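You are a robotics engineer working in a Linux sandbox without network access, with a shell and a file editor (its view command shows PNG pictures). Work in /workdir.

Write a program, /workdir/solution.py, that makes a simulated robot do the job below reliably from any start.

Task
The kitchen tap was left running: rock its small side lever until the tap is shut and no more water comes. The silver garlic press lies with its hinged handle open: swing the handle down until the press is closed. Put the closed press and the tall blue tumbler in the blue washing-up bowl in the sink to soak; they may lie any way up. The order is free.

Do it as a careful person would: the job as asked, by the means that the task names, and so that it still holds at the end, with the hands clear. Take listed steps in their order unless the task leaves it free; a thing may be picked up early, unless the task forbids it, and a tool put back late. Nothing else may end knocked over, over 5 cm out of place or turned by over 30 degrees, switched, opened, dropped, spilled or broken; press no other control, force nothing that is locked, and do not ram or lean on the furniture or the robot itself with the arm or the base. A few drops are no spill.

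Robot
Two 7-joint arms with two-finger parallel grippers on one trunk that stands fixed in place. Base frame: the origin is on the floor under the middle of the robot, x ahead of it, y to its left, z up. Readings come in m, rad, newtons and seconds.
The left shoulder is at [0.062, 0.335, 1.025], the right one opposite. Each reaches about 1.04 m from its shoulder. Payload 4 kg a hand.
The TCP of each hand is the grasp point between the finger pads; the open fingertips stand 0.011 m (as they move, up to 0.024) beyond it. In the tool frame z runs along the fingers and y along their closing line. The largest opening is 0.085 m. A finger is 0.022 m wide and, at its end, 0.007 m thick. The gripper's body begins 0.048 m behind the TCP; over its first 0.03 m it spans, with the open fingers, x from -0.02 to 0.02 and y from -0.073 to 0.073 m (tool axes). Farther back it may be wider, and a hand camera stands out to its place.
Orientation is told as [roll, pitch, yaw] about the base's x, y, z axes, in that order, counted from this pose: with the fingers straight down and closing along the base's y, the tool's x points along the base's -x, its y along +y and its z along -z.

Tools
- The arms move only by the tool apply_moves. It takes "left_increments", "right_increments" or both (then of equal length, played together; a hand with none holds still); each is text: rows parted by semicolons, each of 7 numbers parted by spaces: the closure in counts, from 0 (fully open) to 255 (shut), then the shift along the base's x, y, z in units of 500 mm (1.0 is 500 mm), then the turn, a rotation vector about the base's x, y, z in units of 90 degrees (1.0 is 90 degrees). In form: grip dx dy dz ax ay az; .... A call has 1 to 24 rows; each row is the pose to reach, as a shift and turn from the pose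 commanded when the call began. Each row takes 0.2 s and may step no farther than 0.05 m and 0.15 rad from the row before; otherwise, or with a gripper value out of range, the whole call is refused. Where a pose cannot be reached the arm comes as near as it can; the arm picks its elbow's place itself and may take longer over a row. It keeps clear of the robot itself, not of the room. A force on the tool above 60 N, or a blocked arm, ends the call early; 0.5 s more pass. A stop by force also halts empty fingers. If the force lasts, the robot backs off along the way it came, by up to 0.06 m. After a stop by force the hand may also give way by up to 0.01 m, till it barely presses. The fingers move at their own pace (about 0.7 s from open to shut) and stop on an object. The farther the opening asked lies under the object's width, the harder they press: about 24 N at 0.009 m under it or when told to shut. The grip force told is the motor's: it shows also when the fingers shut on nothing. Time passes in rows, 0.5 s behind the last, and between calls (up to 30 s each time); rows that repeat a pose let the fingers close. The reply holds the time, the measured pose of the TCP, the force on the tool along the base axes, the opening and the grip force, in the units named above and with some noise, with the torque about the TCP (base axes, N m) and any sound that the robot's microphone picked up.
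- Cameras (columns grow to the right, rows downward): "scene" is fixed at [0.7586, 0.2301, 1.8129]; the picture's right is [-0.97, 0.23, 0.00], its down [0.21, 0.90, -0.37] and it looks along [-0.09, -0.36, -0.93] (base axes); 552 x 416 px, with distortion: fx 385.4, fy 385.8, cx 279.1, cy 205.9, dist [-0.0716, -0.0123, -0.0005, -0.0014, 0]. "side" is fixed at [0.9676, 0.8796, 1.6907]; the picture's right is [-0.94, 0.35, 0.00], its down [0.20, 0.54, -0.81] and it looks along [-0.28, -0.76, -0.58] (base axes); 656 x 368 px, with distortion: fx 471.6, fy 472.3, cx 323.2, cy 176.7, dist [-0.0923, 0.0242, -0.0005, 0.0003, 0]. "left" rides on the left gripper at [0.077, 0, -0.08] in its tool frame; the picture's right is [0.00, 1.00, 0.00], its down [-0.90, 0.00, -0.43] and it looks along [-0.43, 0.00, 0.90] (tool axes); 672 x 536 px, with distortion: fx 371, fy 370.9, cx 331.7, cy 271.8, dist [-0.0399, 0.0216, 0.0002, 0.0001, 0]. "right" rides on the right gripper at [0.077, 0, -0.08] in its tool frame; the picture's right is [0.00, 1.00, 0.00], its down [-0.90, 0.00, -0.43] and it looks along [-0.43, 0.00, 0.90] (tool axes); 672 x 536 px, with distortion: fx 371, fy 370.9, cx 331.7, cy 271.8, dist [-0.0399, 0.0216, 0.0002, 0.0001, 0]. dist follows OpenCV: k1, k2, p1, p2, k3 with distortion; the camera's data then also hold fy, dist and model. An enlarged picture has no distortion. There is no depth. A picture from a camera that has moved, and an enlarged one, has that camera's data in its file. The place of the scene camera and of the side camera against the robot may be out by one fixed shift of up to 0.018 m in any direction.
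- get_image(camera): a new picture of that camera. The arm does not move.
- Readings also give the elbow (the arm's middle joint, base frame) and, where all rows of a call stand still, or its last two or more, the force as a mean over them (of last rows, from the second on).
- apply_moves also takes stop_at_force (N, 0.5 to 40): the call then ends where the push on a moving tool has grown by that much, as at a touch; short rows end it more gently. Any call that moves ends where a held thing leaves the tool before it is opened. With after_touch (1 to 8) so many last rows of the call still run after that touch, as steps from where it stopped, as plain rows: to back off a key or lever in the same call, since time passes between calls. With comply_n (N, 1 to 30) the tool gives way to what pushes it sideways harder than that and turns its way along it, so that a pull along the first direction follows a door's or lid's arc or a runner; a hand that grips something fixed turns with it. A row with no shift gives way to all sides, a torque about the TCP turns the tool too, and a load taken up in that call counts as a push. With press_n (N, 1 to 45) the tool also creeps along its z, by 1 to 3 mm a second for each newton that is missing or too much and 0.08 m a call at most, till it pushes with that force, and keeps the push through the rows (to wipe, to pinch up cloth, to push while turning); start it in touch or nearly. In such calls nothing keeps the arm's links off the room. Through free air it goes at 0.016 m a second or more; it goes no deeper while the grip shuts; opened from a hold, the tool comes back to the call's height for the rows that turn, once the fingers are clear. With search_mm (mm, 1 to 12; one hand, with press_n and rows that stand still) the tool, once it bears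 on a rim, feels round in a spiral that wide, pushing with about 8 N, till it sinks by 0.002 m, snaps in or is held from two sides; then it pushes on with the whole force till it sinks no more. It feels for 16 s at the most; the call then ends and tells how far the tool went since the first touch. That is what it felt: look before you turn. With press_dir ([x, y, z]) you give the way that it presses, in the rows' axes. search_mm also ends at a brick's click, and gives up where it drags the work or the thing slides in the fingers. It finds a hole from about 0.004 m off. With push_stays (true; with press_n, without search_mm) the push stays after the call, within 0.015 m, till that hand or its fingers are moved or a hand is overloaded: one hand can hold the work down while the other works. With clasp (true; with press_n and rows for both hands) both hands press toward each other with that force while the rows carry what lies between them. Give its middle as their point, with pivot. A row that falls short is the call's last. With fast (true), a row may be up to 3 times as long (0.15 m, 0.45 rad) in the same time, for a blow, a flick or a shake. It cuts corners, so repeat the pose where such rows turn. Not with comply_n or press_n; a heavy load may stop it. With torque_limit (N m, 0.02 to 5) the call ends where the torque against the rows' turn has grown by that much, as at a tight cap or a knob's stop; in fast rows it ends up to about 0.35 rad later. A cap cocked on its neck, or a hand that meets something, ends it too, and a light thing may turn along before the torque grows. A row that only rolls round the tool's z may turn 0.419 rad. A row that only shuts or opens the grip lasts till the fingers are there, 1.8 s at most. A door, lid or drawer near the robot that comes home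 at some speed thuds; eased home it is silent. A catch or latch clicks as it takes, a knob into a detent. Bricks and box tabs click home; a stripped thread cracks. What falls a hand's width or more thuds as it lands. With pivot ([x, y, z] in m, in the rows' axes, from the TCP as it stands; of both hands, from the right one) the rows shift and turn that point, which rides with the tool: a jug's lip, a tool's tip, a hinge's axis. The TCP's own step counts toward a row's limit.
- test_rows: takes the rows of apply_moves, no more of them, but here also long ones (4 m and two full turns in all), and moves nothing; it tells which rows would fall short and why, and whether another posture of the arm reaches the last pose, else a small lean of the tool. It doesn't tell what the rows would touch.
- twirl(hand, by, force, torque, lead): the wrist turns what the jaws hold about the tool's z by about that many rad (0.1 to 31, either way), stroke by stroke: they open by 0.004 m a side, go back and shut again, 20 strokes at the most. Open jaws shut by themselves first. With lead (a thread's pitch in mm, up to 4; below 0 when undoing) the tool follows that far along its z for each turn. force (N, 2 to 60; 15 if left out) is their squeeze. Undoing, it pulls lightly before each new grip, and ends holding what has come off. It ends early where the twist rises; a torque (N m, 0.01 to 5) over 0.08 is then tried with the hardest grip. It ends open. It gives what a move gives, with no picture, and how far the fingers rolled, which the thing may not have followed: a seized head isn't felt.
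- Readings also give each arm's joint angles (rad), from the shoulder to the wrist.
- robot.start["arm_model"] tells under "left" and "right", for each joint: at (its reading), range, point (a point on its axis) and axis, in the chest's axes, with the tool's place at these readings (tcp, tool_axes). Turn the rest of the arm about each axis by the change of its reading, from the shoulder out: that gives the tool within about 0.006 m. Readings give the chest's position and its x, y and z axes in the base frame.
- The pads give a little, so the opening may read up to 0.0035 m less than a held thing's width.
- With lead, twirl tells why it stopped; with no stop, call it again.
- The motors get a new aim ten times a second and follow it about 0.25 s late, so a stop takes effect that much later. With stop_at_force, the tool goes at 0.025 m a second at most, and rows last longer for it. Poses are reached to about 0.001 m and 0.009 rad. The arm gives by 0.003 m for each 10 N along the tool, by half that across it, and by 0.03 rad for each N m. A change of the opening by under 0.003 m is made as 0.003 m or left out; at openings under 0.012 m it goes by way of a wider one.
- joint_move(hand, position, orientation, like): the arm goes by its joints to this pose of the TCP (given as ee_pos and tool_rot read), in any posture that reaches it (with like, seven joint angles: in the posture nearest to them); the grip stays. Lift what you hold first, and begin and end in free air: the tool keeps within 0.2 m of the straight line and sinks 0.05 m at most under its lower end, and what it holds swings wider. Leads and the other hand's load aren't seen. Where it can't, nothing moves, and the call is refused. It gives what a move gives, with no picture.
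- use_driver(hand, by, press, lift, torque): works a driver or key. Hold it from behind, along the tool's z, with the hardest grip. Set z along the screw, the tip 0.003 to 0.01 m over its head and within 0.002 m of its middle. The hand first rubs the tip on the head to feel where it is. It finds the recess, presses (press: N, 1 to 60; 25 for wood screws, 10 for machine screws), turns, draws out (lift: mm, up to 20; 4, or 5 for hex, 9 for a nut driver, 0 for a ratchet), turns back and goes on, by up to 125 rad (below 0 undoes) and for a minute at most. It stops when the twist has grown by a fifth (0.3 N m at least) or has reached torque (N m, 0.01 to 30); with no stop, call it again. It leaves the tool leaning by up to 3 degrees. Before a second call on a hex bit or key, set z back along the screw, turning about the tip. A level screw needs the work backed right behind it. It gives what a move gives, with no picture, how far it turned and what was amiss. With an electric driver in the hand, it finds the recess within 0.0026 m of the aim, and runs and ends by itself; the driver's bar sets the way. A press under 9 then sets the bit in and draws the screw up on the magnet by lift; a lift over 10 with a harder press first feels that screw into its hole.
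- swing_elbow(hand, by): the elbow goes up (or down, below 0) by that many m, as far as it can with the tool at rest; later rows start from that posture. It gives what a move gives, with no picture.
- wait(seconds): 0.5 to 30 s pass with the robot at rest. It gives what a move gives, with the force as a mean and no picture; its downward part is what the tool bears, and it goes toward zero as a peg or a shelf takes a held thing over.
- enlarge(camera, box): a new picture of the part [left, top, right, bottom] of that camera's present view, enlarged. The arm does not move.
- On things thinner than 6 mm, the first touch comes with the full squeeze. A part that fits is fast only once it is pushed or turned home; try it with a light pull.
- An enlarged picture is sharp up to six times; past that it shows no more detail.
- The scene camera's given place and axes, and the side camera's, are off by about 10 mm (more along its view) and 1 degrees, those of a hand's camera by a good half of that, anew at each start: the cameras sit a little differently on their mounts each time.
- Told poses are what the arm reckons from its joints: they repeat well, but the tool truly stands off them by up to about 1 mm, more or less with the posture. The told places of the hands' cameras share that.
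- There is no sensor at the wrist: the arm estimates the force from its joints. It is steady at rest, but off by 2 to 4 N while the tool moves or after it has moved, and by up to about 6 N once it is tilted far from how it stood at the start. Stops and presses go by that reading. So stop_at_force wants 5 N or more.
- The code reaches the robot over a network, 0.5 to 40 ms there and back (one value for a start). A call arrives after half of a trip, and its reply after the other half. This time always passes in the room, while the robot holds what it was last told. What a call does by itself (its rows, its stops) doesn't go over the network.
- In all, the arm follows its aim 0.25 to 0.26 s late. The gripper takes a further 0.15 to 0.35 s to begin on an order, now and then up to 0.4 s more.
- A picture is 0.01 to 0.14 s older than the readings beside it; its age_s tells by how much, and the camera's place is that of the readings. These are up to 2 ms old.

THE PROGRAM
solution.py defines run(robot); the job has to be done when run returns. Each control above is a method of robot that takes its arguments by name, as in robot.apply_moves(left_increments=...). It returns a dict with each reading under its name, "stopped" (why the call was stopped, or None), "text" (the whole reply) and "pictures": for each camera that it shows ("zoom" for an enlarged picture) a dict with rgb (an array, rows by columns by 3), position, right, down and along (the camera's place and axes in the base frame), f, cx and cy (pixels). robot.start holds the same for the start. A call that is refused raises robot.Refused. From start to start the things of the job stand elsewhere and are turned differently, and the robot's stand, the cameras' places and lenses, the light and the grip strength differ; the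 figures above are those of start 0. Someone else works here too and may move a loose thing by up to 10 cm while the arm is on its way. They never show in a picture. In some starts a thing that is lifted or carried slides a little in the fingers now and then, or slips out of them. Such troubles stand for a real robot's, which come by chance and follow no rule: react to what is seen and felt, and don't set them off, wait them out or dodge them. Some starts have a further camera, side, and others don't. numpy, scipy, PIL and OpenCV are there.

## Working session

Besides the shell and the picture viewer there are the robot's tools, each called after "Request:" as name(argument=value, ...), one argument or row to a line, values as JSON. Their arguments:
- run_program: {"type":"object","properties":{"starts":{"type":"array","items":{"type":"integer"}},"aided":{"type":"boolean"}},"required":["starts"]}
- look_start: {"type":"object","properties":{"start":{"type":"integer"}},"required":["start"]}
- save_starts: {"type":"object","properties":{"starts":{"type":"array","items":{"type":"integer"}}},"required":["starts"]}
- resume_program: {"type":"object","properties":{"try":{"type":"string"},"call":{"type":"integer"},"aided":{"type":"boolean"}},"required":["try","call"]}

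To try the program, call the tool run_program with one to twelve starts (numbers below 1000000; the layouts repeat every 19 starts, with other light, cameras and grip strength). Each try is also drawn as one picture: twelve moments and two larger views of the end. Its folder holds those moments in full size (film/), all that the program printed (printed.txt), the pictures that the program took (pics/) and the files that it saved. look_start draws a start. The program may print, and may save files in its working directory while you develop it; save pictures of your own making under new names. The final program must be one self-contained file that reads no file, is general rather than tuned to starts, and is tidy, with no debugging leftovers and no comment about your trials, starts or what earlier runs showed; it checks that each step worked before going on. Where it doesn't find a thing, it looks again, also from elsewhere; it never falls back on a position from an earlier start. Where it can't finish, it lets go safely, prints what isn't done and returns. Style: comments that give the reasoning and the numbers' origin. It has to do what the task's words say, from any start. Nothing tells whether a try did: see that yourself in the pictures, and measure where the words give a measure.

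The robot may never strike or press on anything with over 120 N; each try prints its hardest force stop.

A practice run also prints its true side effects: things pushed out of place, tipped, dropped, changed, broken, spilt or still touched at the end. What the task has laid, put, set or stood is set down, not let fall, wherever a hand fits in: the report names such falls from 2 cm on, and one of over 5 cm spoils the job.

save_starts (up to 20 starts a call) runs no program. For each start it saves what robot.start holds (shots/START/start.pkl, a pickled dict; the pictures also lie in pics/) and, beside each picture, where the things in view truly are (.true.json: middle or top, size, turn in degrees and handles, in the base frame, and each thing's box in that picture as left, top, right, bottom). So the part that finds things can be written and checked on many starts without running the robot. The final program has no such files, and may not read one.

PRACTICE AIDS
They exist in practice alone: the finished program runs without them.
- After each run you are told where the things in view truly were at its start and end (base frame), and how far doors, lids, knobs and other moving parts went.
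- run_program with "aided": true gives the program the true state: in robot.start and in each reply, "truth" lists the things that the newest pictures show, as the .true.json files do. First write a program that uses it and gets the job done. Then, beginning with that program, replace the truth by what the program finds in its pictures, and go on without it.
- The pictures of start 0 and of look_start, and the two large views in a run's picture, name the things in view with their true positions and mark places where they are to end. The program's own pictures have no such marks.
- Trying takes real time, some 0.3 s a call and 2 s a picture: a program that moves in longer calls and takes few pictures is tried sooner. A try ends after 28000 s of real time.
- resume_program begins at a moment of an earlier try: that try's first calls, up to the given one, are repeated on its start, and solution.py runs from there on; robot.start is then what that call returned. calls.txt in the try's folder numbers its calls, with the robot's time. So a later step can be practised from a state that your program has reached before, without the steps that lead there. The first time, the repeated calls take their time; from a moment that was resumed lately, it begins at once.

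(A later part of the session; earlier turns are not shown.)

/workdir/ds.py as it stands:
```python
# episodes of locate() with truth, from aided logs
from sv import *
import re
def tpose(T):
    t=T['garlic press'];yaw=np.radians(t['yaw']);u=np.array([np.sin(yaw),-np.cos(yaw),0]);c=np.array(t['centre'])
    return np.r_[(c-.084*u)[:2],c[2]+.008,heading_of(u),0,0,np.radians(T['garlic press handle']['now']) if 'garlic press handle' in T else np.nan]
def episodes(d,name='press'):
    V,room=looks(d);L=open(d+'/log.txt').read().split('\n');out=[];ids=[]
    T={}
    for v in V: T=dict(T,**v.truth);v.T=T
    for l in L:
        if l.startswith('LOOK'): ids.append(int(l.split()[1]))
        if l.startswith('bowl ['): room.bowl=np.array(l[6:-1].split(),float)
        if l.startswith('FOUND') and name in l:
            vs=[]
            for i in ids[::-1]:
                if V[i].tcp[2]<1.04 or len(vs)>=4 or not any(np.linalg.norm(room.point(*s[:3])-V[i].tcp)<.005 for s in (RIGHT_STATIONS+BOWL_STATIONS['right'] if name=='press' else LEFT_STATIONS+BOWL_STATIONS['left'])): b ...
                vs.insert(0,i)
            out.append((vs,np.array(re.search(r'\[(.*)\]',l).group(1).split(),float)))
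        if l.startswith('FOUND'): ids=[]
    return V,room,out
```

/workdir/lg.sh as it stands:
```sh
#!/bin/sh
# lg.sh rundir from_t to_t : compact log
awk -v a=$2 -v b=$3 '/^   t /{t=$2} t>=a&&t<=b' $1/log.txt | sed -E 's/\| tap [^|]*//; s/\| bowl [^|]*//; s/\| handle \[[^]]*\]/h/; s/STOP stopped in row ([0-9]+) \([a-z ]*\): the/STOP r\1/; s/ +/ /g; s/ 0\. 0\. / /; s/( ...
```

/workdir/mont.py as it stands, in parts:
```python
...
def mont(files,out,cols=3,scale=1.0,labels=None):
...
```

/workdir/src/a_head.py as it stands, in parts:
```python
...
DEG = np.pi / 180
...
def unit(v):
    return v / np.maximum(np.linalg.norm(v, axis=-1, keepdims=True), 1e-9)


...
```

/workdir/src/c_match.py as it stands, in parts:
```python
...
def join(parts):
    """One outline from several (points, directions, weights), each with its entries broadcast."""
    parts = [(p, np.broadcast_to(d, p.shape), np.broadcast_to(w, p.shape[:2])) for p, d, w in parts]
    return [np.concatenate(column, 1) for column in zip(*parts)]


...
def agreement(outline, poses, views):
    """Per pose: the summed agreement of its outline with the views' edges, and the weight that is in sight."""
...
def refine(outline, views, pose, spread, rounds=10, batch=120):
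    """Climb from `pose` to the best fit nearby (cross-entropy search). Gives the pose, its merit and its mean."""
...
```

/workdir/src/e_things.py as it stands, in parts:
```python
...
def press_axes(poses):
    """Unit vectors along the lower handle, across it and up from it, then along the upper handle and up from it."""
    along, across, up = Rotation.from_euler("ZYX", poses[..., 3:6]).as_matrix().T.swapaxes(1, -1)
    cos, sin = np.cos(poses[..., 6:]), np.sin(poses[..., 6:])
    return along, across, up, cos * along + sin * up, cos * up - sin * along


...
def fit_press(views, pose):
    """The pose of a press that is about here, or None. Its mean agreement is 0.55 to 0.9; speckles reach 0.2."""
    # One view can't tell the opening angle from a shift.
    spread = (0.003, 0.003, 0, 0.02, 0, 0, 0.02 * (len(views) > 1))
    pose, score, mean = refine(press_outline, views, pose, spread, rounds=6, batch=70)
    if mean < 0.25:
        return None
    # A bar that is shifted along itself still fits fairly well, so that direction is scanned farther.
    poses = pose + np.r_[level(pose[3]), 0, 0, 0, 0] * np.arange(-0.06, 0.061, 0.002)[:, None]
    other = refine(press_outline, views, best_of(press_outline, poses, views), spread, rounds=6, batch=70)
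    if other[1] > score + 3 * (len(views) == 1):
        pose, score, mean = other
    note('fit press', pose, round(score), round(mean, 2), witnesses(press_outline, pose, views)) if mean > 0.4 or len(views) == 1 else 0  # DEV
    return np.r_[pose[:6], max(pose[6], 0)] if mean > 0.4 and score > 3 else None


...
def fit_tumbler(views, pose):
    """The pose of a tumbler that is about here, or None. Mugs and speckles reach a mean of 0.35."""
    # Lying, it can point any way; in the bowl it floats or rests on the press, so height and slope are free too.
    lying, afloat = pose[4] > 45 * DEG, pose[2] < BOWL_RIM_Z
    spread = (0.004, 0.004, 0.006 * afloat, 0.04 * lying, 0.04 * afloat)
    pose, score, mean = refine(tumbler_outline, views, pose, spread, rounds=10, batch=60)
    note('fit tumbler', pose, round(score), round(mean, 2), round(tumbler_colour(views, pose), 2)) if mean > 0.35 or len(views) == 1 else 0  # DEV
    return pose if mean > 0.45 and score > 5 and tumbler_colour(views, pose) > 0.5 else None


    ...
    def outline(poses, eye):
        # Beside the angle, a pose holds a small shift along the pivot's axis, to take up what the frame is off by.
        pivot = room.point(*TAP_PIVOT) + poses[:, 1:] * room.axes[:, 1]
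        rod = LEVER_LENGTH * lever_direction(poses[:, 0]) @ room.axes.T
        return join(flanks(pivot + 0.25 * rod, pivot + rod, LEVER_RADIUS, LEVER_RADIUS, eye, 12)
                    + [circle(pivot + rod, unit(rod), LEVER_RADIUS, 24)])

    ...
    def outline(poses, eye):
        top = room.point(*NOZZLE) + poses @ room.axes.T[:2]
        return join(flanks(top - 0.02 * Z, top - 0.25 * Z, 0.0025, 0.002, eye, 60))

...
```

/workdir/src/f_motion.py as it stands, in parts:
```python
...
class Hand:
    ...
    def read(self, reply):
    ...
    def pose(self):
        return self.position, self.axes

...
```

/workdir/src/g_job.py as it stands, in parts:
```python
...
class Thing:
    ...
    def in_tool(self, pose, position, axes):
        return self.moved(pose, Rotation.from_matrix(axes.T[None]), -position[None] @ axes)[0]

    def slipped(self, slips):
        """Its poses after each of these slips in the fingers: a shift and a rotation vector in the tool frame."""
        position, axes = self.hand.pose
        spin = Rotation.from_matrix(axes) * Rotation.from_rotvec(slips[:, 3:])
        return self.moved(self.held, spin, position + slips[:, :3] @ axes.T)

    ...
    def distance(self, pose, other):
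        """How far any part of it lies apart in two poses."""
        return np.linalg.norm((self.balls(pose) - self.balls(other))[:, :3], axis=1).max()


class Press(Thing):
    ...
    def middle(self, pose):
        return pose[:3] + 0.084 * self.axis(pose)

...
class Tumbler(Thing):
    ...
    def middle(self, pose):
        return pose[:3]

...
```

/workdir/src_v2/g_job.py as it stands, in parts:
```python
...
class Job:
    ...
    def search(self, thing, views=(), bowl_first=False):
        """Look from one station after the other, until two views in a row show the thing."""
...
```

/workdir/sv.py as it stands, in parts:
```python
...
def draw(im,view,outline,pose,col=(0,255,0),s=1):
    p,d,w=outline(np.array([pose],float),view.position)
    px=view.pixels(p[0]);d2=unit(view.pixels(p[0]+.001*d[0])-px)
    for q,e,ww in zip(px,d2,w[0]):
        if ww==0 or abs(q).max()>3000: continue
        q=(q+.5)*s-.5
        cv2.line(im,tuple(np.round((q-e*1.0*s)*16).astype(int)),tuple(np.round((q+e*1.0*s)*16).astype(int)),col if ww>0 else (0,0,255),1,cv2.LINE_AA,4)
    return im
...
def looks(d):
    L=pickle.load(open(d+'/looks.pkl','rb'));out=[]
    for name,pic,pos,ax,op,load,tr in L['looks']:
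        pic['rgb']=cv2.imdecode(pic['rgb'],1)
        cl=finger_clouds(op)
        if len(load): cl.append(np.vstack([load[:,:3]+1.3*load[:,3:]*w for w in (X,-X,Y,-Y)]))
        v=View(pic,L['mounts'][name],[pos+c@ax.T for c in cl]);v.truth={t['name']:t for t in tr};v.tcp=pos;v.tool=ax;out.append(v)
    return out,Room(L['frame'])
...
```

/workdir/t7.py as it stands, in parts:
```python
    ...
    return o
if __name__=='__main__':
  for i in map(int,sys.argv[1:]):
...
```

View /workdir/view/s.png

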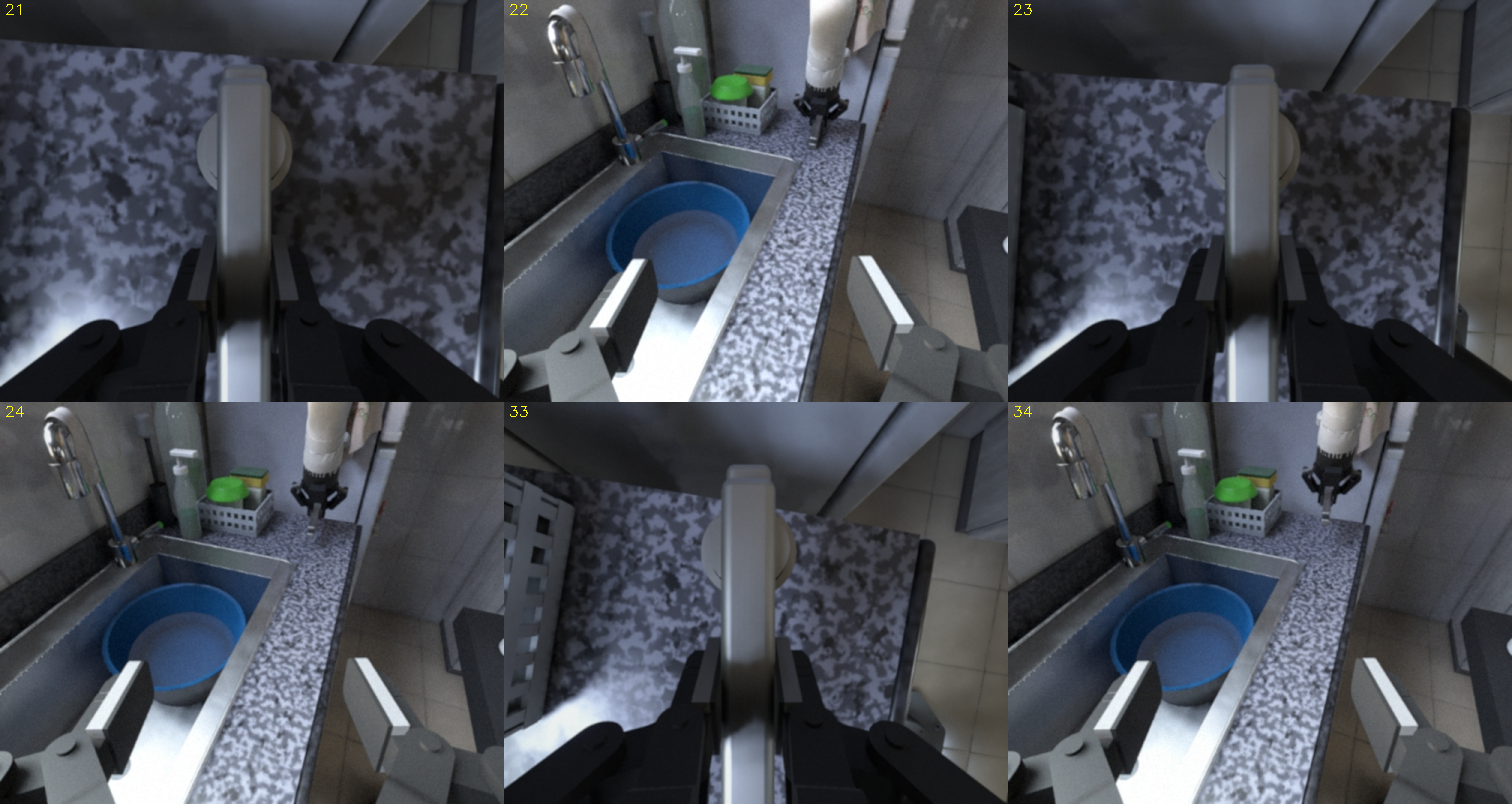

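```bash
cd /workdir && ./lg.sh runs/018_start11 140 262 150 | grep -v '^fit' | cut -c1-130
```

```text
 t 141.4 [ 0.4972 -0.3696 0.9601] w 0.0000 [-2. -1. 0.] [-0.1 0.4 0. 1.7 -0. 1.1 1.6] STOP r24 force on the tool changed by as muc
 t 143.3 [ 0.4975 -0.3699 1.0501] w 0.0000 [-1. -0. -0.] [-0.1 0.3 0. 1.5 -0. 1.4 1.6] 
 t 149.7 [ 0.5078 -0.2174 1.2002] w 0.0000 [-2. 1. -1.] [ 0.4 0.1 0. 1.4 0.1 1.3 -0.3] 
LOOK 18 r | handle -0.0
 t 156.6 [ 0.5082 -0.1374 1.17 ] w 0.0000 [ 1. 1. -1.] [ 0.9 0.4 0. 1.4 0.8 1.6 -1.7] 
LOOK 19 r
FOUND garlic press [ 0.4935 -0.4255 0.924 1.4983 0. ]
 t 166.5 [0.528 0.3027 1.1701] w 0.0853 [ 1. -2. 0.] [-0.6 0.4 -0. 1.7 -1.2 1.6 2.1] 
 t 168.1 [ 0.5083 -0.1377 1.17 ] w 0.0452 [1. 0. 0.] [ 0.9 0.4 0. 1.4 0.8 1.6 -1.7] 
 t 170.4 [ 0.4997 -0.3511 1.0428] w 0.0452 [ 1. 2. -0.] [ 0.3 0.4 0. 1.5 0.4 1.4 -2. ] 
LOOK 20 r
 t 171.6 [ 0.4982 -0.341 1.043 ] w 0.0452 [-1. -0. 0.] [ 0.3 0.4 0. 1.5 0.4 1.4 -2. ] 
 t 174.1 [ 0.4995 -0.3404 0.9933] w 0.0452 [ 1. -0. 0.] [ 0.3 0.4 0. 1.6 0.4 1.3 -2. ] 
LOOK 21 r | handle -0.0 | press [0.587, -0.318, 0.916] 47.0 0
 t 175.6 [ 0.4985 -0.3405 1.0433] w 0.0452 [ 2. 1. -0.] [ 0.3 0.4 0. 1.5 0.4 1.4 -2. ] 
 t 181.0 [ 0.5082 -0.2174 1.2004] w 0.0452 [-0. 0. -1.] [ 0.3 0.1 -0. 1.4 0.2 1.3 -0.4] 
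LOOK 22 r
 t 187.8 [ 0.5076 -0.1375 1.1707] w 0.0452 [1. 1. 0.] [ 0.9 0.4 0. 1.4 0.8 1.6 -1.7] 
LOOK 23 r
FOUND garlic press [ 0.5257 -0.2615 0.924 5.5309 0. ]
 t 192.5 [ 0.5077 -0.1377 1.1707] w 0.0452 [0. 1. 0.] [ 0.9 0.4 0. 1.4 0.8 1.6 -1.7] 
 t 194.9 [ 0.5801 -0.3131 1.0431] w 0.0452 [-0. 1. -1.] [ 0.3 0.3 0. 1.6 0.4 1. -1.2] 
LOOK 24 r
 t 197.5 [ 0.5799 -0.3113 0.9924] w 0.0452 [ -0.] [ 0.3 0.4 0. 1.7 0.5 0.9 -1.3] 
LOOK 25 r
 t 199.3 [ 0.5789 -0.3124 0.9634] w 0.0452 [ 0. -0. -0.] [ 0.3 0.4 0. 1.7 0.5 0.8 -1.3] 
LOOK 26 r
 t 201.2 [ 0.5784 -0.3116 0.9329] w 0.0452 [-1. 0. 1.] [ 0.3 0.5 0.1 1.8 0.5 0.7 -1.4] 
LOOK 27 r
 t 202.8 [ 0.5782 -0.3118 0.9328] w 0.0180 [-1. 1. 0.] [ 0.3 0.5 0.1 1.8 0.5 0.7 -1.4] 
LOOK 28 r | handle -0.0 | press [0.586, -0.319, 0.916] 47.0 0
LOOK 29 l
held [-10.743 2.0544 25.8771] [-0.5383 8.6784 -0.35 ] 70 0.37
 t 205.2 [ 0.5782 -0.3117 0.9658] w 0.0000 [-1. -1. 0.] [ 0.3 0.4 0. 1.7 0.5 0.8 -1.3] STOP r2 held thing left the tool; the comma
LOOK 30 r | handle -0.0 | press [0.586, -0.318, 0.916] 48.0 0
LOOK 31 l
held [-14.4336 -0.6014 28.2766] [-0.2263 -0.501 -0.5027] 128 0.68
SLID 0.0326
 t 207.1 [ 0.5781 -0.3118 0.9658] w 0.0449 [-1. -0. 0.] [ 0.3 0.4 0. 1.7 0.5 0.8 -1.3] 
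 t 209.0 [ 0.5781 -0.3115 1.0559] w 0.0449 [ 0. -1. 0.] [ 0.3 0.3 0. 1.5 0.4 1.1 -1.2] 
 t 212.1 [ 0.5082 -0.2175 1.2002] w 0.0449 [ 0. -1. -1.] [ 0.3 0.1 -0.1 1.4 0.1 1.3 -0.4] 
LOOK 32 r
 t 218.8 [ 0.5077 -0.1375 1.17 ] w 0.0449 [1. 1. 0.] [ 0.9 0.4 0. 1.4 0.8 1.6 -1.7] 
LOOK 33 r
FOUND garlic press [ 0.5246 -0.2633 0.924 5.5479 0. ]
 t 223.8 [ 0.5077 -0.1376 1.17 ] w 0.0449 [1. 1. 0.] [ 0.9 0.4 0. 1.4 0.8 1.6 -1.7] 
 t 226.2 [ 0.5799 -0.314 1.0434] w 0.0449 [ 0. 1. -0.] [ 0.2 0.3 0. 1.6 0.4 1. -1.2] 
LOOK 34 r
 t 227.1 [ 0.5789 -0.3118 1.0427] w 0.0449 [-0. -1. 0.] [ 0.2 0.3 0. 1.6 0.4 1. -1.1] 
 t 229.6 [ 0.5782 -0.3123 0.9922] w 0.0449 [-1. 1. -1.] [ 0.3 0.4 0. 1.7 0.4 0.9 -1.2] 
LOOK 35 r
 t 231.4 [ 0.5774 -0.3115 0.9631] w 0.0449 [ 0. -0. 0.] [ 0.3 0.4 0. 1.7 0.5 0.8 -1.3] 
LOOK 36 r
 t 233.2 [ 0.5779 -0.3115 0.9333] w 0.0449 [0. 1. 1.] [ 0.3 0.4 0.1 1.8 0.5 0.7 -1.3] 
LOOK 37 r
 t 234.9 [ 0.5778 -0.3115 0.9332] w 0.0180 [-1. 1. 0.] [ 0.3 0.4 0.1 1.8 0.5 0.7 -1.3] 
LOOK 38 r | handle -0.0 | press [0.586, -0.319, 0.916] 48.0 0
LOOK 39 l
held [-1.2625 2.2281 -0.7012] [ 0.9722 1.0747 -0.7903] 91 0.45
 t 237.2 [ 0.578 -0.3119 0.9659] w 0.0180 [-1. 1. -2.] [ 0.3 0.4 0. 1.7 0.5 0.8 -1.3] 
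LOOK 40 r | handle -0.0 | press [0.586, -0.319, 0.948] 48.0 0
LOOK 41 l
held [ 5.3531 0.5478 -11.7529] [ 0.4385 -7.3647 0.1894] 59 0.3
 t 242.1 [ 0.5726 -0.2103 0.9669] w 0.0180 [ -2.] [ 0.3 0.4 -0.1 1.8 0.5 0.7 -1.1] 
LOOK 42 r | handle -0.0 | press [0.582, -0.214, 0.949] 72.0 0
LOOK 43 l
held [4.6938 1.3601 1.5236] [ 0.0507 0.5241 -0.454 ] 90 0.45
 t 247.1 [ 0.5681 -0.1105 0.9661] w 0.0180 [-2. 0. -3.] [ 0.3 0.4 -0.3 1.7 0.5 0.7 -0.8] 
LOOK 44 r | handle -0.0 | press [0.579, -0.109, 0.943] 95.0 1
LOOK 45 l | handle -0.0
held [-1.0612 0.9519 4.1834] [-0.0292 -2.2654 0.1575] 90 0.46
SLID 0.008
 t 249.6 [ 0.569 -0.1103 0.9399] w 0.0180 [1. 0. 0.] [ 0.4 0.4 -0.2 1.8 0.5 0.6 -0.9] STOP r4 force on the tool changed by as much
 t 251.1 [ 0.5688 -0.1103 0.9399] w 0.0456 [-0. -0. 1.] [ 0.3 0.4 -0.2 1.8 0.5 0.6 -0.8] 
 t 253.0 [ 0.5686 -0.1101 1.0294] w 0.0456 [ 0. -0. -0.] [ 0.3 0.4 -0.3 1.6 0.4 0.8 -0.7] 
 t 255.2 [ 0.5079 -0.218 1.2006] w 0.0456 [-2. 1. -0.] [ 0.3 0.1 -0. 1.4 0.1 1.3 -0.3] 
LOOK 46 r | handle -0.0 | press [0.579, -0.11, 0.917] 95.0 1
 t 261.9 [ 0.5081 -0.1379 1.1704] w 0.0456 [ -1.] [ 0.9 0.4 0. 1.4 0.8 1.6 -1.7] 
LOOK 47 r
FOUND garlic press [ 0.4961 -0.117 0.924 0.0907 0. ]
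```

```bash
cd /workdir && cat > dh.py <<'EOF'
# in-hand episodes with truth
from ds import *
class H: pass
def held_sets(d):
    V,room=looks(d);L=open(d+'/log.txt').read().split('\n');T={}
    for v in V: T=dict(T,**v.truth);v.T=T
    out=[];ids=[];cur=None;last=None
    for l in L:
        if l.startswith('LOOK'): ids.append((int(l.split()[1]),l.split()[2]))
        if l.startswith('fit press') or l.startswith('fit tumbler'):
            last=np.array(re.search(r'\[(.*)\]',l).group(1).split(),float) ; lastl=l
        if l.startswith('FOUND'): cur=None
        if l.startswith('held'):
            (a,ha),(b,hb)=ids[-2:]
            if cur is None:
                cur=dict(name='press' if ha=='r' else 'tumbler',pose=last,pairs=[],d=d);out.append(cur)
            cur['pairs'].append((V[a],V[b],a))
    return out,room
def tname(T,name): return [t for k,t in T.items() if k.endswith(name)][0]
def make(e,room):
    h=H();h.room=room;v=e['pairs'][0][0];h.pose=(v.tcp,v.tool)
    t=(Press if e['name']=='press' else Tumbler)(h,h);t.held=t.in_tool(e['pose'],*h.pose);return t
def truth(e,v):
    v0=e['pairs'][0][0];t0,t=tname(v0.T,e['name']),tname(v.T,e['name'])
    return ((np.array(t['centre'])-v.tcp)@v.tool-(np.array(t0['centre'])-v0.tcp)@v0.tool),t.get('tilt')
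if __name__=='__main__':
  for d in sys.argv[1:]:
    E,room=held_sets(d)
    for e in E:
        t=make(e,room);print(d,e['name'],e['pose'])
        row=[]
        for v,w,i in e['pairs']:
            t.hand.pose=(v.tcp,v.tool);p=t.slipped(np.zeros((1,6)))[0];off,tilt=truth(e,w if e['name']=='tumbler' else v)
            off=truth(e,v)[0]
            exp=p[4]/DEG if e['name']=='tumbler' else np.degrees(np.arccos(press_axes(p)[2][2]))
            row.append('%d:%s t%d/%d m%.2f/%.2f'%(i,(off*1000).round().astype(int),tilt,exp,*[np.divide(*agreement(t.outline,p[None],[x]))[0] for x in (v,w)]))
        print('   ',re.sub(r' +',' ',' | '.join(row)))
EOF
python dh.py runs/018_start{2,6,9,11,13,14} 2>&1 | cut -c1-1500
```

```text
runs/018_start2 press [ 0.5318 -0.5196  0.924   0.8431  0.      0.      0.    ]
    21:[0 0 0] t0/0 m0.41/0.35 | 23:[0 0 0] t0/0 m0.41/0.27 | 25:[0 0 0] t0/0 m0.37/0.15 | 27:[0 1 1] t0/0 m0.29/0.04
runs/018_start2 press [ 0.5985 -0.503   0.924   1.7853  0.      0.      0.0261]
    39:[0 0 0] t0/0 m0.50/0.17 | 41:[-9 0 22] t7/0 m-0.07/-0.05 | 43:[-8 0 21] t7/0 m0.19/-0.22 | 45:[-9 0 22] t7/0 m0.14/-0.07
runs/018_start2 press [ 0.6383 -0.3051  0.924   2.6244  0.      0.      0.    ]
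    53:[0 0 0] t0/0 m0.50/0.26 | 55:[0 0 1] t0/0 m0.55/0.16 | 57:[0 1 1] t0/0 m0.43/0.18 | 59:[0 0 1] t0/0 m0.41/0.19 | 61:[ 0 -1 1] t0/0 m0.45/0.22 | 63:[0 0 1] t0/0 m0.49/0.40 | 65:[0 0 0] t0/0 m0.55/0.43 | 67:[0 0 0] t0/0 m0.49/0.52
runs/018_start2 tumbler [0.5234 0.3159 1.003  0.     0.    ]
    92:[0 0 0] t0/0 m0.53/0.70 | 94:[-1 0 -1] t0/0 m0.60/0.65 | 96:[ 0 0 -1] t0/0 m0.62/0.72 | 98:[ 0 -1 -1] t0/0 m0.45/0.59 | 100:[ 0 -1 -1] t0/0 m0.41/0.54 | 102:[-1 -1 0] t0/0 m0.50/0.61 | 104:[-1 0 0] t0/0 m0.60/0.73 | 106:[ 0 -1 -1] t23/23 m0.58/0.67 | 108:[ 0 -1 -1] t45/44 m0.52/0.77 | 110:[ 0 -1 -1] t64/64 m0.44/0.71 | 112:[ 1 -1 -2] t78/80 m0.26/0.57 | 114:[ 1 -1 -2] t88/90 m0.34/0.48
runs/018_start6 press [ 0.6017 -0.501   0.924   1.6421  0.      0.      0.0021]
    21:[0 0 0] t0/0 m0.55/0.31 | 23:[0 0 0] t0/0 m0.52/0.09
runs/018_start6 press [ 0.6082 -0.4988  0.924   1.7493  0.      0.      0.    ]
    31:[0 0 0] t0/0 m0.25/0.22 | 33:[0 0 0] t0/0 m0.27/0.24
runs/018_start6 press [ 0.6327 -0.4891  0.924   1.9922  0.      0.      0.0188]
    41:[0 0 0] t0/0 m0.65/0.00 | 43:[0 0 1] t0/0 m0.57/-0.05 | 45:[0 0 0] t0/0 m0.56/0.14 | 47:[0 1 1] t0/0 m0.55/0.33 | 49:[0 0 0] t0/0 m0.54/0.27 | 51:[0 0 1] t0/0 m0.35/0.10 | 53:[0 0 0] t0/0 m0.42/0.22 | 55:[0 1 0] t0/0 m0.37/0.46 | 57:[0 1 1] t0/0 m0.37/0.45
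runs/018_start6 tumbler [0.5162 0.4424 1.003  0.     0.    ]
    70:[0 0 0] t0/0 m0.94/0.71 | 72:[0 0 0] t0/0 m0.97/0.69 | 74:[ 0 -1 0] t0/0 m1.01/0.73 | 76:[ 0 0 -1] t0/0 m0.89/0.77 | 78:[ 0 -1 0] t0/0 m0.82/0.83 | 80:[0 0 0] t0/0 m0.75/0.82 | 82:[0 0 0] t0/0 m0.82/0.71 | 84:[0 0 0] t0/0 m0.89/0.66 | 86:[0 0 0] t23/23 m0.74/0.67 | 88:[0 0 0] t45/44 m0.37/0.72 | 90:[0 0 0] t64/64 m0.41/0.70 | 92:[-1 0 0] t80/79 m0.49/0.58 | 94:[-1 0 0] t90/89 m0.28/0.54
runs/018_start9 press [ 0.5743 -0.34    0.924   1.9878  0.      0.      0.0628]
    21:[0 0 0] t0/0 m0.30/0.01 | 23:[-1 0 1] t0/0 m0.35/-0.02 | 25:[-1 1 1] t0/0 m0.27/0.07 | 27:[-1 0 1] t0/0 m0.29/0.14 | 29:[-1 0 0] t0/0 m0.42/0.12 | 31:[-1 0 1] t0/0 m0.24/0.21 | 33:[-1 1 0] t0/0 m0.31/0.25 | 35:[0 0 0] t0/0 m0.38/0.36 | 37:[0 0 1] t0/0 m0.39/0.34 | 39:[-1 0 0] t1/1 m0.46/0.42
runs/018_start9 tumbler [0.5465 0.5588 1.003  0.     0.    ]
    52:[0 0 0] t0/0 m0.13/0.73 | 54:[-1 -1 0] t0/0 m0.27/0.67 | 56:[0 0 0] t0/0 m0.25/0.68 | 58:[-1 0 0] t0/0 m0.17/0.72 | 60:[-1 -1 0] t0/0 m0.28/0.71 | 62:[0 0 0] t0/0 m0.18/0.66 | 64:[ 0 -1 0] t0/0 m0.27/0.73 | 66:[-1 0 0] t0/0 m0.16/0.71 | 68:[ 0 -1 0] t23/22 m0.12/0.65 | 70:[-1 0 -1] t45/44 m0.00/0.82 | 72:[-1 -1 0] t65/64 m0.27/0.77 | 74:[ 0 -1 0] t80/79 m0.03/0.55 | 76:[-1 0 -1] t90/89 m0.20/0.54
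runs/018_start11 press [ 0.524  -0.2607  0.924   5.5279  0.      0.      0.    ]
    28:[0 0 0] t0/0 m0.62/0.17 | 30:[-15 0 30] t0/0 m-0.09/-0.03
runs/018_start11 press [ 0.5224 -0.2616  0.924   5.5469  0.      0.      0.    ]
    38:[0 0 0] t0/0 m0.60/0.26 | 40:[-1 0 0] t0/0 m0.50/0.18 | 42:[-1 0 0] t0/0 m0.53/0.27 | 44:[-3 -1 5] t1/0 m0.50/0.17
runs/018_start11 press [ 0.4945 -0.1176  0.924   0.0801  0.      0.      0.    ]
    52:[0 0 0] t1/0 m0.70/0.25 | 54:[1 0 0] t1/0 m0.64/0.14 | 56:[1 0 0] t1/0 m0.60/0.20 | 58:[1 0 1] t1/0 m0.74/0.30 | 60:[ 1 -1 0] t1/0 m0.73/0.35 | 62:[0 0 0] t1/0 m0.74/0.36
runs/018_start11 tumbler [0.5626 0.4992 1.003  0.     0.    ]
    75:[0 0 0] t0/0 m0.13/0.61 | 77:[0 0 0] t0/0 m0.29/0.61 | 79:[0 1 0] t0/0 m0.44/0.57 | 81:[0 0 0] t0/0 m0.26/0.59 | 83:[0 1 0] t0/0 m0.40/0.67 | 85:[0 1 0] t0/0 m0.28/0.69 | 87:[ 0 0 -2] t0/0 m0.84/0.69 | 89:[-1 0 -1] t0/0 m0.83/0.72 | 91:[-1 0 -2] t23/23 m0.77/0.70 | 93:[-1 0 -2] t45/45 m0.76/0.77 | 95:[-2 0 -2] t64/64 m0.58/0.71 | 97:[-2 0 -2] t80/80 m0.41/0.50 | 99:[-1 -1 -2] t90/89 m0.46/0.40
runs/018_start13 tumbler [0.5089 0.4487 1.003  0.     0.    ]
    49:[0 0 0] t0/0 m0.91/0.39 | 51:[-8 0 0] t6/0 m0.15/0.24 | 53:[-8 0 0] t6/0 m0.14/0.24 | 55:[-8 1 0] t6/0 m0.21/0.19 | 57:[-8 0 0] t6/0 m0.27/0.22 | 59:[-8 0 0] t6/0 m0.23/0.16 | 61:[-9 0 0] t6/0 m0.28/0.07 | 63:[-10 0 -5] t5/0 m0.20/0.19 | 65:[-10 0 -5] t5/0 m0.17/0.19 | 67:[-11 1 -5] t29/26 m0.13/0.22 | 69:[-10 1 -6] t29/26 m0.22/0.19 | 71:[-11 1 -6] t29/26 m0.21/0.19 | 73:[-11 0 -5] t27/21 m0.11/0.09 | 75:[-11 1 -6] t27/21 m0.10/0.11 | 77:[-12 0 -5] t42/37 m0.19/0.19 | 79:[-12 0 -7] t57/56 m0.08/0.30 | 81:[-11 0 -8] t57/56 m0.07/0.30 | 83:[-12 1 -8] t46/46 m0.05/0.37 | 85:[-11 0 -8] t43/43 m0.11/0.20 | 87:[-11 1 -7] t49/49 m0.08/0.24 | 89:[-11 2 -7]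 t60/60 m0.13/0.18 | 91:[-11 1 -8] t60/60 m0.12/0.20 | 93:[-10 1 -7] t72/72 m0.17/0.17 | 95:[-10 1 -7] t82/83 m0.11/0.14
runs/018_start14 tumbler [0.5423 0.4547 1.003  0.     0.    ]
    59:[0 0 0] t0/0 m0.47/0.83 | 61:[1 0 0] t0/0 m0.45/0.74 | 63:[0 1 0] t0/0 m0.44/0.79 | 65:[0 1 0] t1/0 m0.43/0.86 | 67:[0 1 0] t0/0 m0.32/0.84 | 69:[0 0 0] t0/0 m0.40/0.80 | 71:[0 1 0] t0/0 m0.45/0.78 | 73:[1 0 0] t23/23 m0.37/0.74 | 75:[0 1 0] t45/45 m0.37/0.75 | 77:[1 1 0] t64/64 m0.33/0.69 | 79:[ 0 0 -1] t80/80 m0.25/0.60 | 81:[0 1 0] t90/90 m0.18/0.61
```

```bash
cd /workdir && cat > t23.py <<'EOF'
from dh import *
ims=[]
for d,k,j in (('runs/018_start6',1,0),('runs/018_start6',2,5),('runs/018_start9',0,4),('runs/018_start2',1,1),('runs/018_start11',1,3),('runs/018_start2',0,3)):
    E,room=held_sets(d);e=E[k];t=make(e,room);v,w,i=e['pairs'][j];t.hand.pose=(v.tcp,v.tool)
    ol=lambda s,eye:t.outline(t.slipped(s),eye)
    s,m,mean=refine(ol,[v],np.zeros(6),(.001,.001,.001,.01,.01,.01))
    print(d,i,s[:3]*1000,s[3:]/DEG,m,mean)
    ims.append(draw(bgr(v),v,ol,s)[40:,150:520])
mont(ims,'view/s.png',3,1.3)
EOF
python t23.py
```

```text
runs/018_start6 31 [-0.8077  0.6255 -2.707 ] [-0.8909  0.7396  0.0547] 27.769854177790002 0.7675917921472181
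runs/018_start6 51 [ 1.7757 -0.5886 -0.817 ] [0.1336 0.4209 0.3538] 27.024898178364722 0.7785414973774386
runs/018_start9 29 [-0.4927  0.6607  3.328 ] [ 0.6653 -1.4388 -0.6593] 24.517816240717956 0.7416975135811156
runs/018_start2 41 [-1.698   1.7726  1.3146] [-0.4743  1.1759 -0.2686] 11.867890172452771 0.5260651300502961
runs/018_start11 44 [-3.2403  0.7873 -0.3641] [ 1.0714 -0.4588 -0.1712] 22.623375663211934 0.8947313929441549
runs/018_start2 27 [ 1.3956  2.0554 -3.9934] [ 0.4051 -0.9079 -2.7378] 24.93303694690262 0.7374974173389431
```

View /workdir/view/s.png

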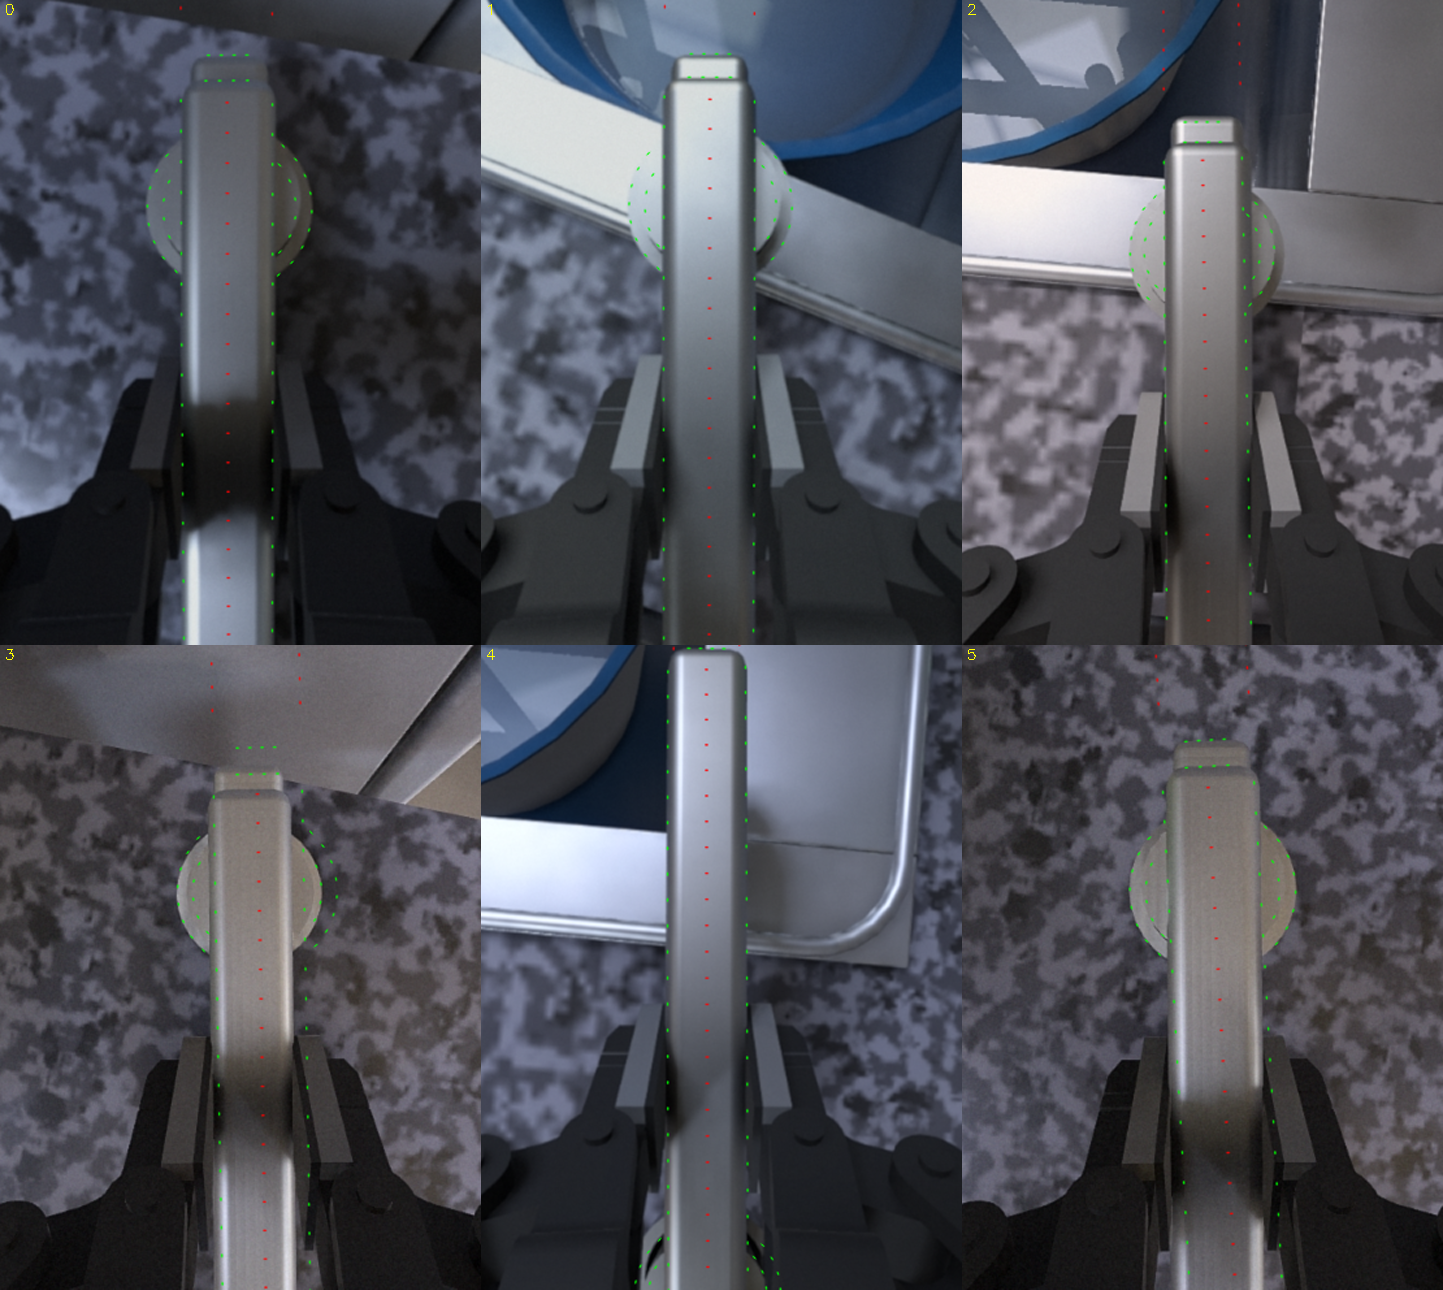

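```bash
cd /workdir && cat > t24.py <<'EOF'
from dh import *
def fit_held(self,views,gain=0.08):
    def outline(slips, eye):
        return self.outline(self.slipped(slips), eye)
    def mean(slips):
        total,sight=agreement(outline,slips,views);return total/(sight+20)
    def climb(slip):
        return refine(outline, views, slip, (0.001, 0.001, 0.001, 0.01, 0.01, 0.01), rounds=8, batch=60)[0]
    down=np.r_[unit(-self.hand.pose[1][2]*[1,0,1]),0,0,0]
    aside,pivot=np.r_[np.cross(down[:3],Y),0,0,0],np.r_[0,0,0,Y]
    grid=np.array([a*down+b*aside+c*pivot for a in np.arange(0.004,0.0361,0.002) for b in np.arange(-.008,.0081,.002) for c in np.arange(-.3,.301,.03)])
    near=climb(np.zeros(6))
    far=np.array([climb(s) for s in grid[np.argsort(-mean(grid))[:4]]])
    m=mean(far);f=far[m.argmax()];mn=mean(near[None])[0]
    return near,f,mn,m.max()
for d in sys.argv[2:]:
    E,room=held_sets(d)
    for e in E:
        if e['name']!=sys.argv[1]: continue
        t=make(e,room);print(d,e['name']);g0=None
        for v,w,i in e['pairs']:
            t.hand.pose=(v.tcp,v.tool);t0=time.time()
            near,far,mn,mf=fit_held(t,[v,w])
            use=far if mf>mn+0.06 and g0 is not None else near
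            off,tilt=truth(e,v)
            t.held=t.in_tool(t.slipped(use[None])[0],*t.hand.pose)
            if g0 is None: g0=t.held
            est=t.middle(t.held)-t.middle(g0)
            print('  %3d true %s est %s dist %.0f | near %.2f far %.2f %s %s %s'%(i,(off*1000).round().astype(int),(est*1000).round().astype(int),1000*t.distance(t.held,g0),mn,mf,(far[[0,2]]*1000).round(),round(far[4]/DEG),'FAR' if use is far else ''))
EOF
python t24.py press runs/018_start{2,6,9,11} 2>&1 | sed -E 's/ +/ /g'
```

```text
runs/018_start2 press
 21 true [0 0 0] est [0 0 0] dist 0 | near 0.45 far 0.40 [-4. 4.] 8 
 23 true [0 0 0] est [0 0 0] dist 1 | near 0.44 far 0.38 [-4. 4.] 7 
 25 true [0 0 0] est [0 1 0] dist 3 | near 0.35 far 0.33 [-0. 1.] 0 
 27 true [0 1 1] est [ 0 1 -1] dist 3 | near 0.34 far 0.34 [-4. 3.] 7 
runs/018_start2 press
 39 true [0 0 0] est [0 0 0] dist 0 | near 0.41 far 0.41 [ 4. 10.] -13 
 41 true [-9 0 22] est [-9 0 18] dist 27 | near 0.23 far 0.36 [-9. 17.] 5 FAR
 43 true [-8 0 21] est [-9 0 18] dist 27 | near 0.39 far 0.37 [-6. 6.] 7 
 45 true [-9 0 22] est [-9 0 20] dist 31 | near 0.47 far 0.45 [-4. 20.] 2 
runs/018_start2 press
 53 true [0 0 0] est [0 0 0] dist 0 | near 0.46 far 0.40 [-1. 17.] 0 
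 55 true [0 0 1] est [0 0 0] dist 1 | near 0.43 far 0.38 [-3. 11.] 0 
 57 true [0 1 1] est [0 1 0] dist 2 | near 0.39 far 0.40 [-2. 3.] 4 
 59 true [0 0 1] est [0 0 0] dist 1 | near 0.39 far 0.36 [-5. 5.] 9 
 61 true [ 0 -1 1] est [ 0 -1 0] dist 1 | near 0.39 far 0.33 [6. 7.] -17 
 63 true [0 0 1] est [ 0 -1 0] dist 1 | near 0.52 far 0.45 [-3. 3.] 5 
 65 true [0 0 0] est [0 0 0] dist 1 | near 0.65 far 0.50 [-4. 5.] 8 
 67 true [0 0 0] est [0 0 0] dist 1 | near 0.70 far 0.52 [-5. 6.] 8 
runs/018_start6 press
 21 true [0 0 0] est [0 0 0] dist 0 | near 0.43 far 0.41 [ 5. 10.] -13 
 23 true [0 0 0] est [ 0 -1 0] dist 2 | near 0.34 far 0.39 [5. 6.] -13 
runs/018_start6 press
 31 true [0 0 0] est [0 0 0] dist 0 | near 0.35 far 0.44 [ 5. 11.] -14 
 33 true [0 0 0] est [0 0 1] dist 3 | near 0.42 far 0.44 [3. 5.] -1 
runs/018_start6 press
 41 true [0 0 0] est [0 0 0] dist 0 | near 0.24 far 0.29 [-5. 5.] 12 
 43 true [0 0 1] est [ 1 -1 -2] dist 3 | near 0.26 far 0.23 [-7. 37.] 4 
 45 true [0 0 0] est [ 1 -2 -1] dist 3 | near 0.29 far 0.30 [ 1. 14.] -3 
 47 true [0 1 1] est [ 1 -1 -1] dist 3 | near 0.46 far 0.45 [ 1. 15.] -4 
 49 true [0 0 0] est [ 1 -1 -1] dist 3 | near 0.39 far 0.41 [-7. 16.] 1 
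 51 true [0 0 1] est [-2 -2 8] dist 10 | near 0.29 far 0.36 [-3. 9.] -2 FAR
 53 true [0 0 0] est [-2 -2 8] dist 9 | near 0.35 far 0.35 [6. 8.] -2 
 55 true [0 1 0] est [-2 -2 7] dist 17 | near 0.39 far 0.46 [-1. -3.] 7 FAR
 57 true [0 1 1] est [ 0 -2 8] dist 19 | near 0.44 far 0.46 [-0. 6.] 3 
runs/018_start9 press
 21 true [0 0 0] est [0 0 0] dist 0 | near 0.24 far 0.27 [-4. 30.] -8 
 23 true [-1 0 1] est [-1 -1 11] dist 14 | near 0.19 far 0.30 [-1. 12.] -2 FAR
 25 true [-1 1 1] est [-1 -1 10] dist 13 | near 0.33 far 0.33 [-7. 19.] -13 
 27 true [-1 0 1] est [-1 -1 11] dist 13 | near 0.32 far 0.37 [-1. 7.] 1 
 29 true [-1 0 0] est [-2 -2 10] dist 15 | near 0.28 far 0.31 [-7. 6.] 0 
 31 true [-1 0 1] est [-2 -4 8] dist 10 | near 0.27 far 0.29 [ 4. 11.] -3 
 33 true [-1 1 0] est [-1 -3 7] dist 10 | near 0.32 far 0.33 [-1. 5.] 2 
 35 true [0 0 0] est [-1 -1 6] dist 8 | near 0.46 far 0.38 [-4. -1.] 9 
 37 true [0 0 1] est [-1 -1 6] dist 9 | near 0.48 far 0.40 [-4. 2.] 8 
 39 true [-1 0 0] est [-1 -1 6] dist 9 | near 0.45 far 0.45 [0. 1.] -1 
runs/018_start11 press
 28 true [0 0 0] est [0 0 0] dist 0 | near 0.36 far 0.31 [-10. 28.] 17 
 30 true [-15 0 30] est [-15 -1 29] dist 33 | near 0.12 far 0.61 [-15. 29.] 0 FAR
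runs/018_start11 press
 38 true [0 0 0] est [0 0 0] dist 0 | near 0.42 far 0.33 [-9. 29.] 17 
 40 true [-1 0 0] est [0 0 0] dist 1 | near 0.32 far 0.29 [-6. -1.] 1 
 42 true [-1 0 0] est [ 0 0 -1] dist 3 | near 0.38 far 0.37 [-4. 10.] 6 
 44 true [-3 -1 5] est [-1 0 5] dist 10 | near 0.33 far 0.41 [-1. 6.] -2 FAR
runs/018_start11 press
 52 true [0 0 0] est [0 0 0] dist 0 | near 0.48 far 0.48 [-0. 14.] 2 
 54 true [1 0 0] est [-1 1 0] dist 3 | near 0.39 far 0.36 [-1. 13.] 3 
 56 true [1 0 0] est [-1 0 0] dist 2 | near 0.44 far 0.37 [ 2. 13.] -2 
 58 true [1 0 1] est [1 0 0] dist 3 | near 0.51 far 0.49 [1. 1.] 0 
 60 true [ 1 -1 0] est [1 0 1] dist 2 | near 0.58 far 0.61 [-1. 1.] 2 
 62 true [0 0 0] est [1 0 1] dist 2 | near 0.58 far 0.59 [-1. 1.] 1 
```

```bash
cd /workdir && sed -i 's/fit_held(t,\[v,w\])/fit_held(t,[v] if e["name"]=="press" else [v,w])/; s/t=make(e,room);print/e["pose"][6:]=0;t=make(e,room);print/' t24.py && python t24.py press runs/018_start{2,6,9,11} 2>&1 | sed -E 's/ +/ /g'
```

```text
runs/018_start2 press
 21 true [0 0 0] est [0 0 0] dist 0 | near 0.61 far 0.64 [-3. 3.] 8 
 23 true [0 0 0] est [0 0 0] dist 1 | near 0.53 far 0.56 [-4. 5.] 7 
 25 true [0 0 0] est [0 0 0] dist 1 | near 0.60 far 0.58 [-4. 6.] 8 
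 27 true [0 1 1] est [0 1 0] dist 3 | near 0.59 far 0.61 [-4. 5.] 7 
runs/018_start2 press
 39 true [0 0 0] est [0 0 0] dist 0 | near 0.64 far 0.66 [-4. 2.] 7 
 41 true [-9 0 22] est [-6 1 15] dist 17 | near 0.38 far 0.65 [-6. 15.] 1 FAR
 43 true [-8 0 21] est [-6 0 14] dist 16 | near 0.65 far 0.63 [-6. 3.] 7 
 45 true [-9 0 22] est [-6 0 14] dist 15 | near 0.59 far 0.64 [-5. 4.] 6 
runs/018_start2 press
 53 true [0 0 0] est [0 0 0] dist 0 | near 0.57 far 0.60 [-4. 2.] 8 
 55 true [0 0 1] est [0 0 0] dist 1 | near 0.62 far 0.47 [-4. 18.] 5 
 57 true [0 1 1] est [0 1 1] dist 3 | near 0.58 far 0.53 [-5. 32.] 5 
 59 true [0 0 1] est [-6 1 38] dist 57 | near 0.47 far 0.53 [-7. 34.] 13 FAR
 61 true [ 0 -1 1] est [-6 1 38] dist 56 | near 0.51 far 0.51 [3. 3.] -3 
 63 true [0 0 1] est [-6 1 38] dist 56 | near 0.50 far 0.50 [2. 5.] -4 
 65 true [0 0 0] est [-6 1 38] dist 56 | near 0.50 far 0.51 [5. 8.] -5 
 67 true [0 0 0] est [-6 1 38] dist 57 | near 0.49 far 0.47 [6. 6.] 0 
runs/018_start6 press
 21 true [0 0 0] est [0 0 0] dist 0 | near 0.56 far 0.63 [-5. 2.] 8 
 23 true [0 0 0] est [0 0 0] dist 1 | near 0.58 far 0.63 [-4. 6.] 8 
runs/018_start6 press
 31 true [0 0 0] est [0 0 0] dist 0 | near 0.59 far 0.52 [0. 3.] -3 
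 33 true [0 0 0] est [0 0 1] dist 3 | near 0.56 far 0.59 [-2. 4.] 4 
runs/018_start6 press
 41 true [0 0 0] est [0 0 0] dist 0 | near 0.63 far 0.61 [-2. 2.] 5 
 43 true [0 0 1] est [0 0 1] dist 2 | near 0.56 far 0.56 [-0. 1.] 1 
 45 true [0 0 0] est [-1 -1 3] dist 5 | near 0.54 far 0.56 [-3. 5.] 5 
 47 true [0 1 1] est [-1 -1 3] dist 4 | near 0.55 far 0.57 [-3. 4.] 5 
 49 true [0 0 0] est [-1 -1 3] dist 4 | near 0.52 far 0.58 [-3. 29.] 8 
 51 true [0 0 1] est [-1 0 3] dist 5 | near 0.57 far 0.51 [-7. 28.] 5 
 53 true [0 0 0] est [-1 -1 3] dist 6 | near 0.68 far 0.60 [-5. 6.] 9 
 55 true [0 1 0] est [-1 -1 3] dist 8 | near 0.68 far 0.59 [-5. 7.] 10 
 57 true [0 1 1] est [-1 -1 4] dist 8 | near 0.63 far 0.63 [-3. 3.] 5 
runs/018_start9 press
 21 true [0 0 0] est [0 0 0] dist 0 | near 0.60 far 0.58 [-4. 1.] 7 
 23 true [-1 0 1] est [0 0 0] dist 1 | near 0.53 far 0.57 [-3. 3.] 5 
 25 true [-1 1 1] est [-1 0 1] dist 3 | near 0.56 far 0.59 [-5. 5.] 6 
 27 true [-1 0 1] est [-1 0 1] dist 3 | near 0.51 far 0.52 [-6. 32.] 4 
 29 true [-1 0 0] est [0 0 0] dist 2 | near 0.62 far 0.60 [-3. 3.] 5 
 31 true [-1 0 1] est [-1 0 0] dist 1 | near 0.49 far 0.53 [-4. 5.] 7 
 33 true [-1 1 0] est [-2 0 1] dist 4 | near 0.69 far 0.71 [-4. 5.] 9 
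 35 true [0 0 0] est [-2 0 1] dist 5 | near 0.69 far 0.70 [-2. 2.] 4 
 37 true [0 0 1] est [-2 0 2] dist 8 | near 0.70 far 0.70 [-1. 3.] 3 
 39 true [-1 0 0] est [-2 0 2] dist 9 | near 0.70 far 0.70 [-1. 2.] 3 
runs/018_start11 press
 28 true [0 0 0] est [0 0 0] dist 0 | near 0.64 far 0.64 [-3. 24.] 9 
 30 true [-15 0 30] est [-16 -1 24] dist 30 | near 0.35 far 0.57 [-16. 24.] 1 FAR
runs/018_start11 press
 38 true [0 0 0] est [0 0 0] dist 0 | near 0.63 far 0.67 [ 4. 12.] -2 
 40 true [-1 0 0] est [0 0 0] dist 1 | near 0.59 far 0.63 [1. 3.] -1 
 42 true [-1 0 0] est [0 1 0] dist 2 | near 0.62 far 0.60 [1. 7.] 0 
 44 true [-3 -1 5] est [ 1 1 10] dist 18 | near 0.56 far 0.64 [ 2. 10.] -5 FAR
runs/018_start11 press
 52 true [0 0 0] est [0 0 0] dist 0 | near 0.58 far 0.73 [-1. 21.] 5 
 54 true [1 0 0] est [-1 1 4] dist 4 | near 0.64 far 0.69 [ 1. 26.] 3 
 56 true [1 0 0] est [-1 1 3] dist 4 | near 0.63 far 0.58 [ 2. 10.] 0 
 58 true [1 0 1] est [0 1 3] dist 3 | near 0.65 far 0.61 [-7. 11.] 11 
 60 true [ 1 -1 0] est [ 1 -1 25] dist 31 | near 0.63 far 0.70 [ 1. 22.] 4 FAR
 62 true [0 0 0] est [ 1 -1 26] dist 34 | near 0.75 far 0.75 [2. 3.] -2 
```

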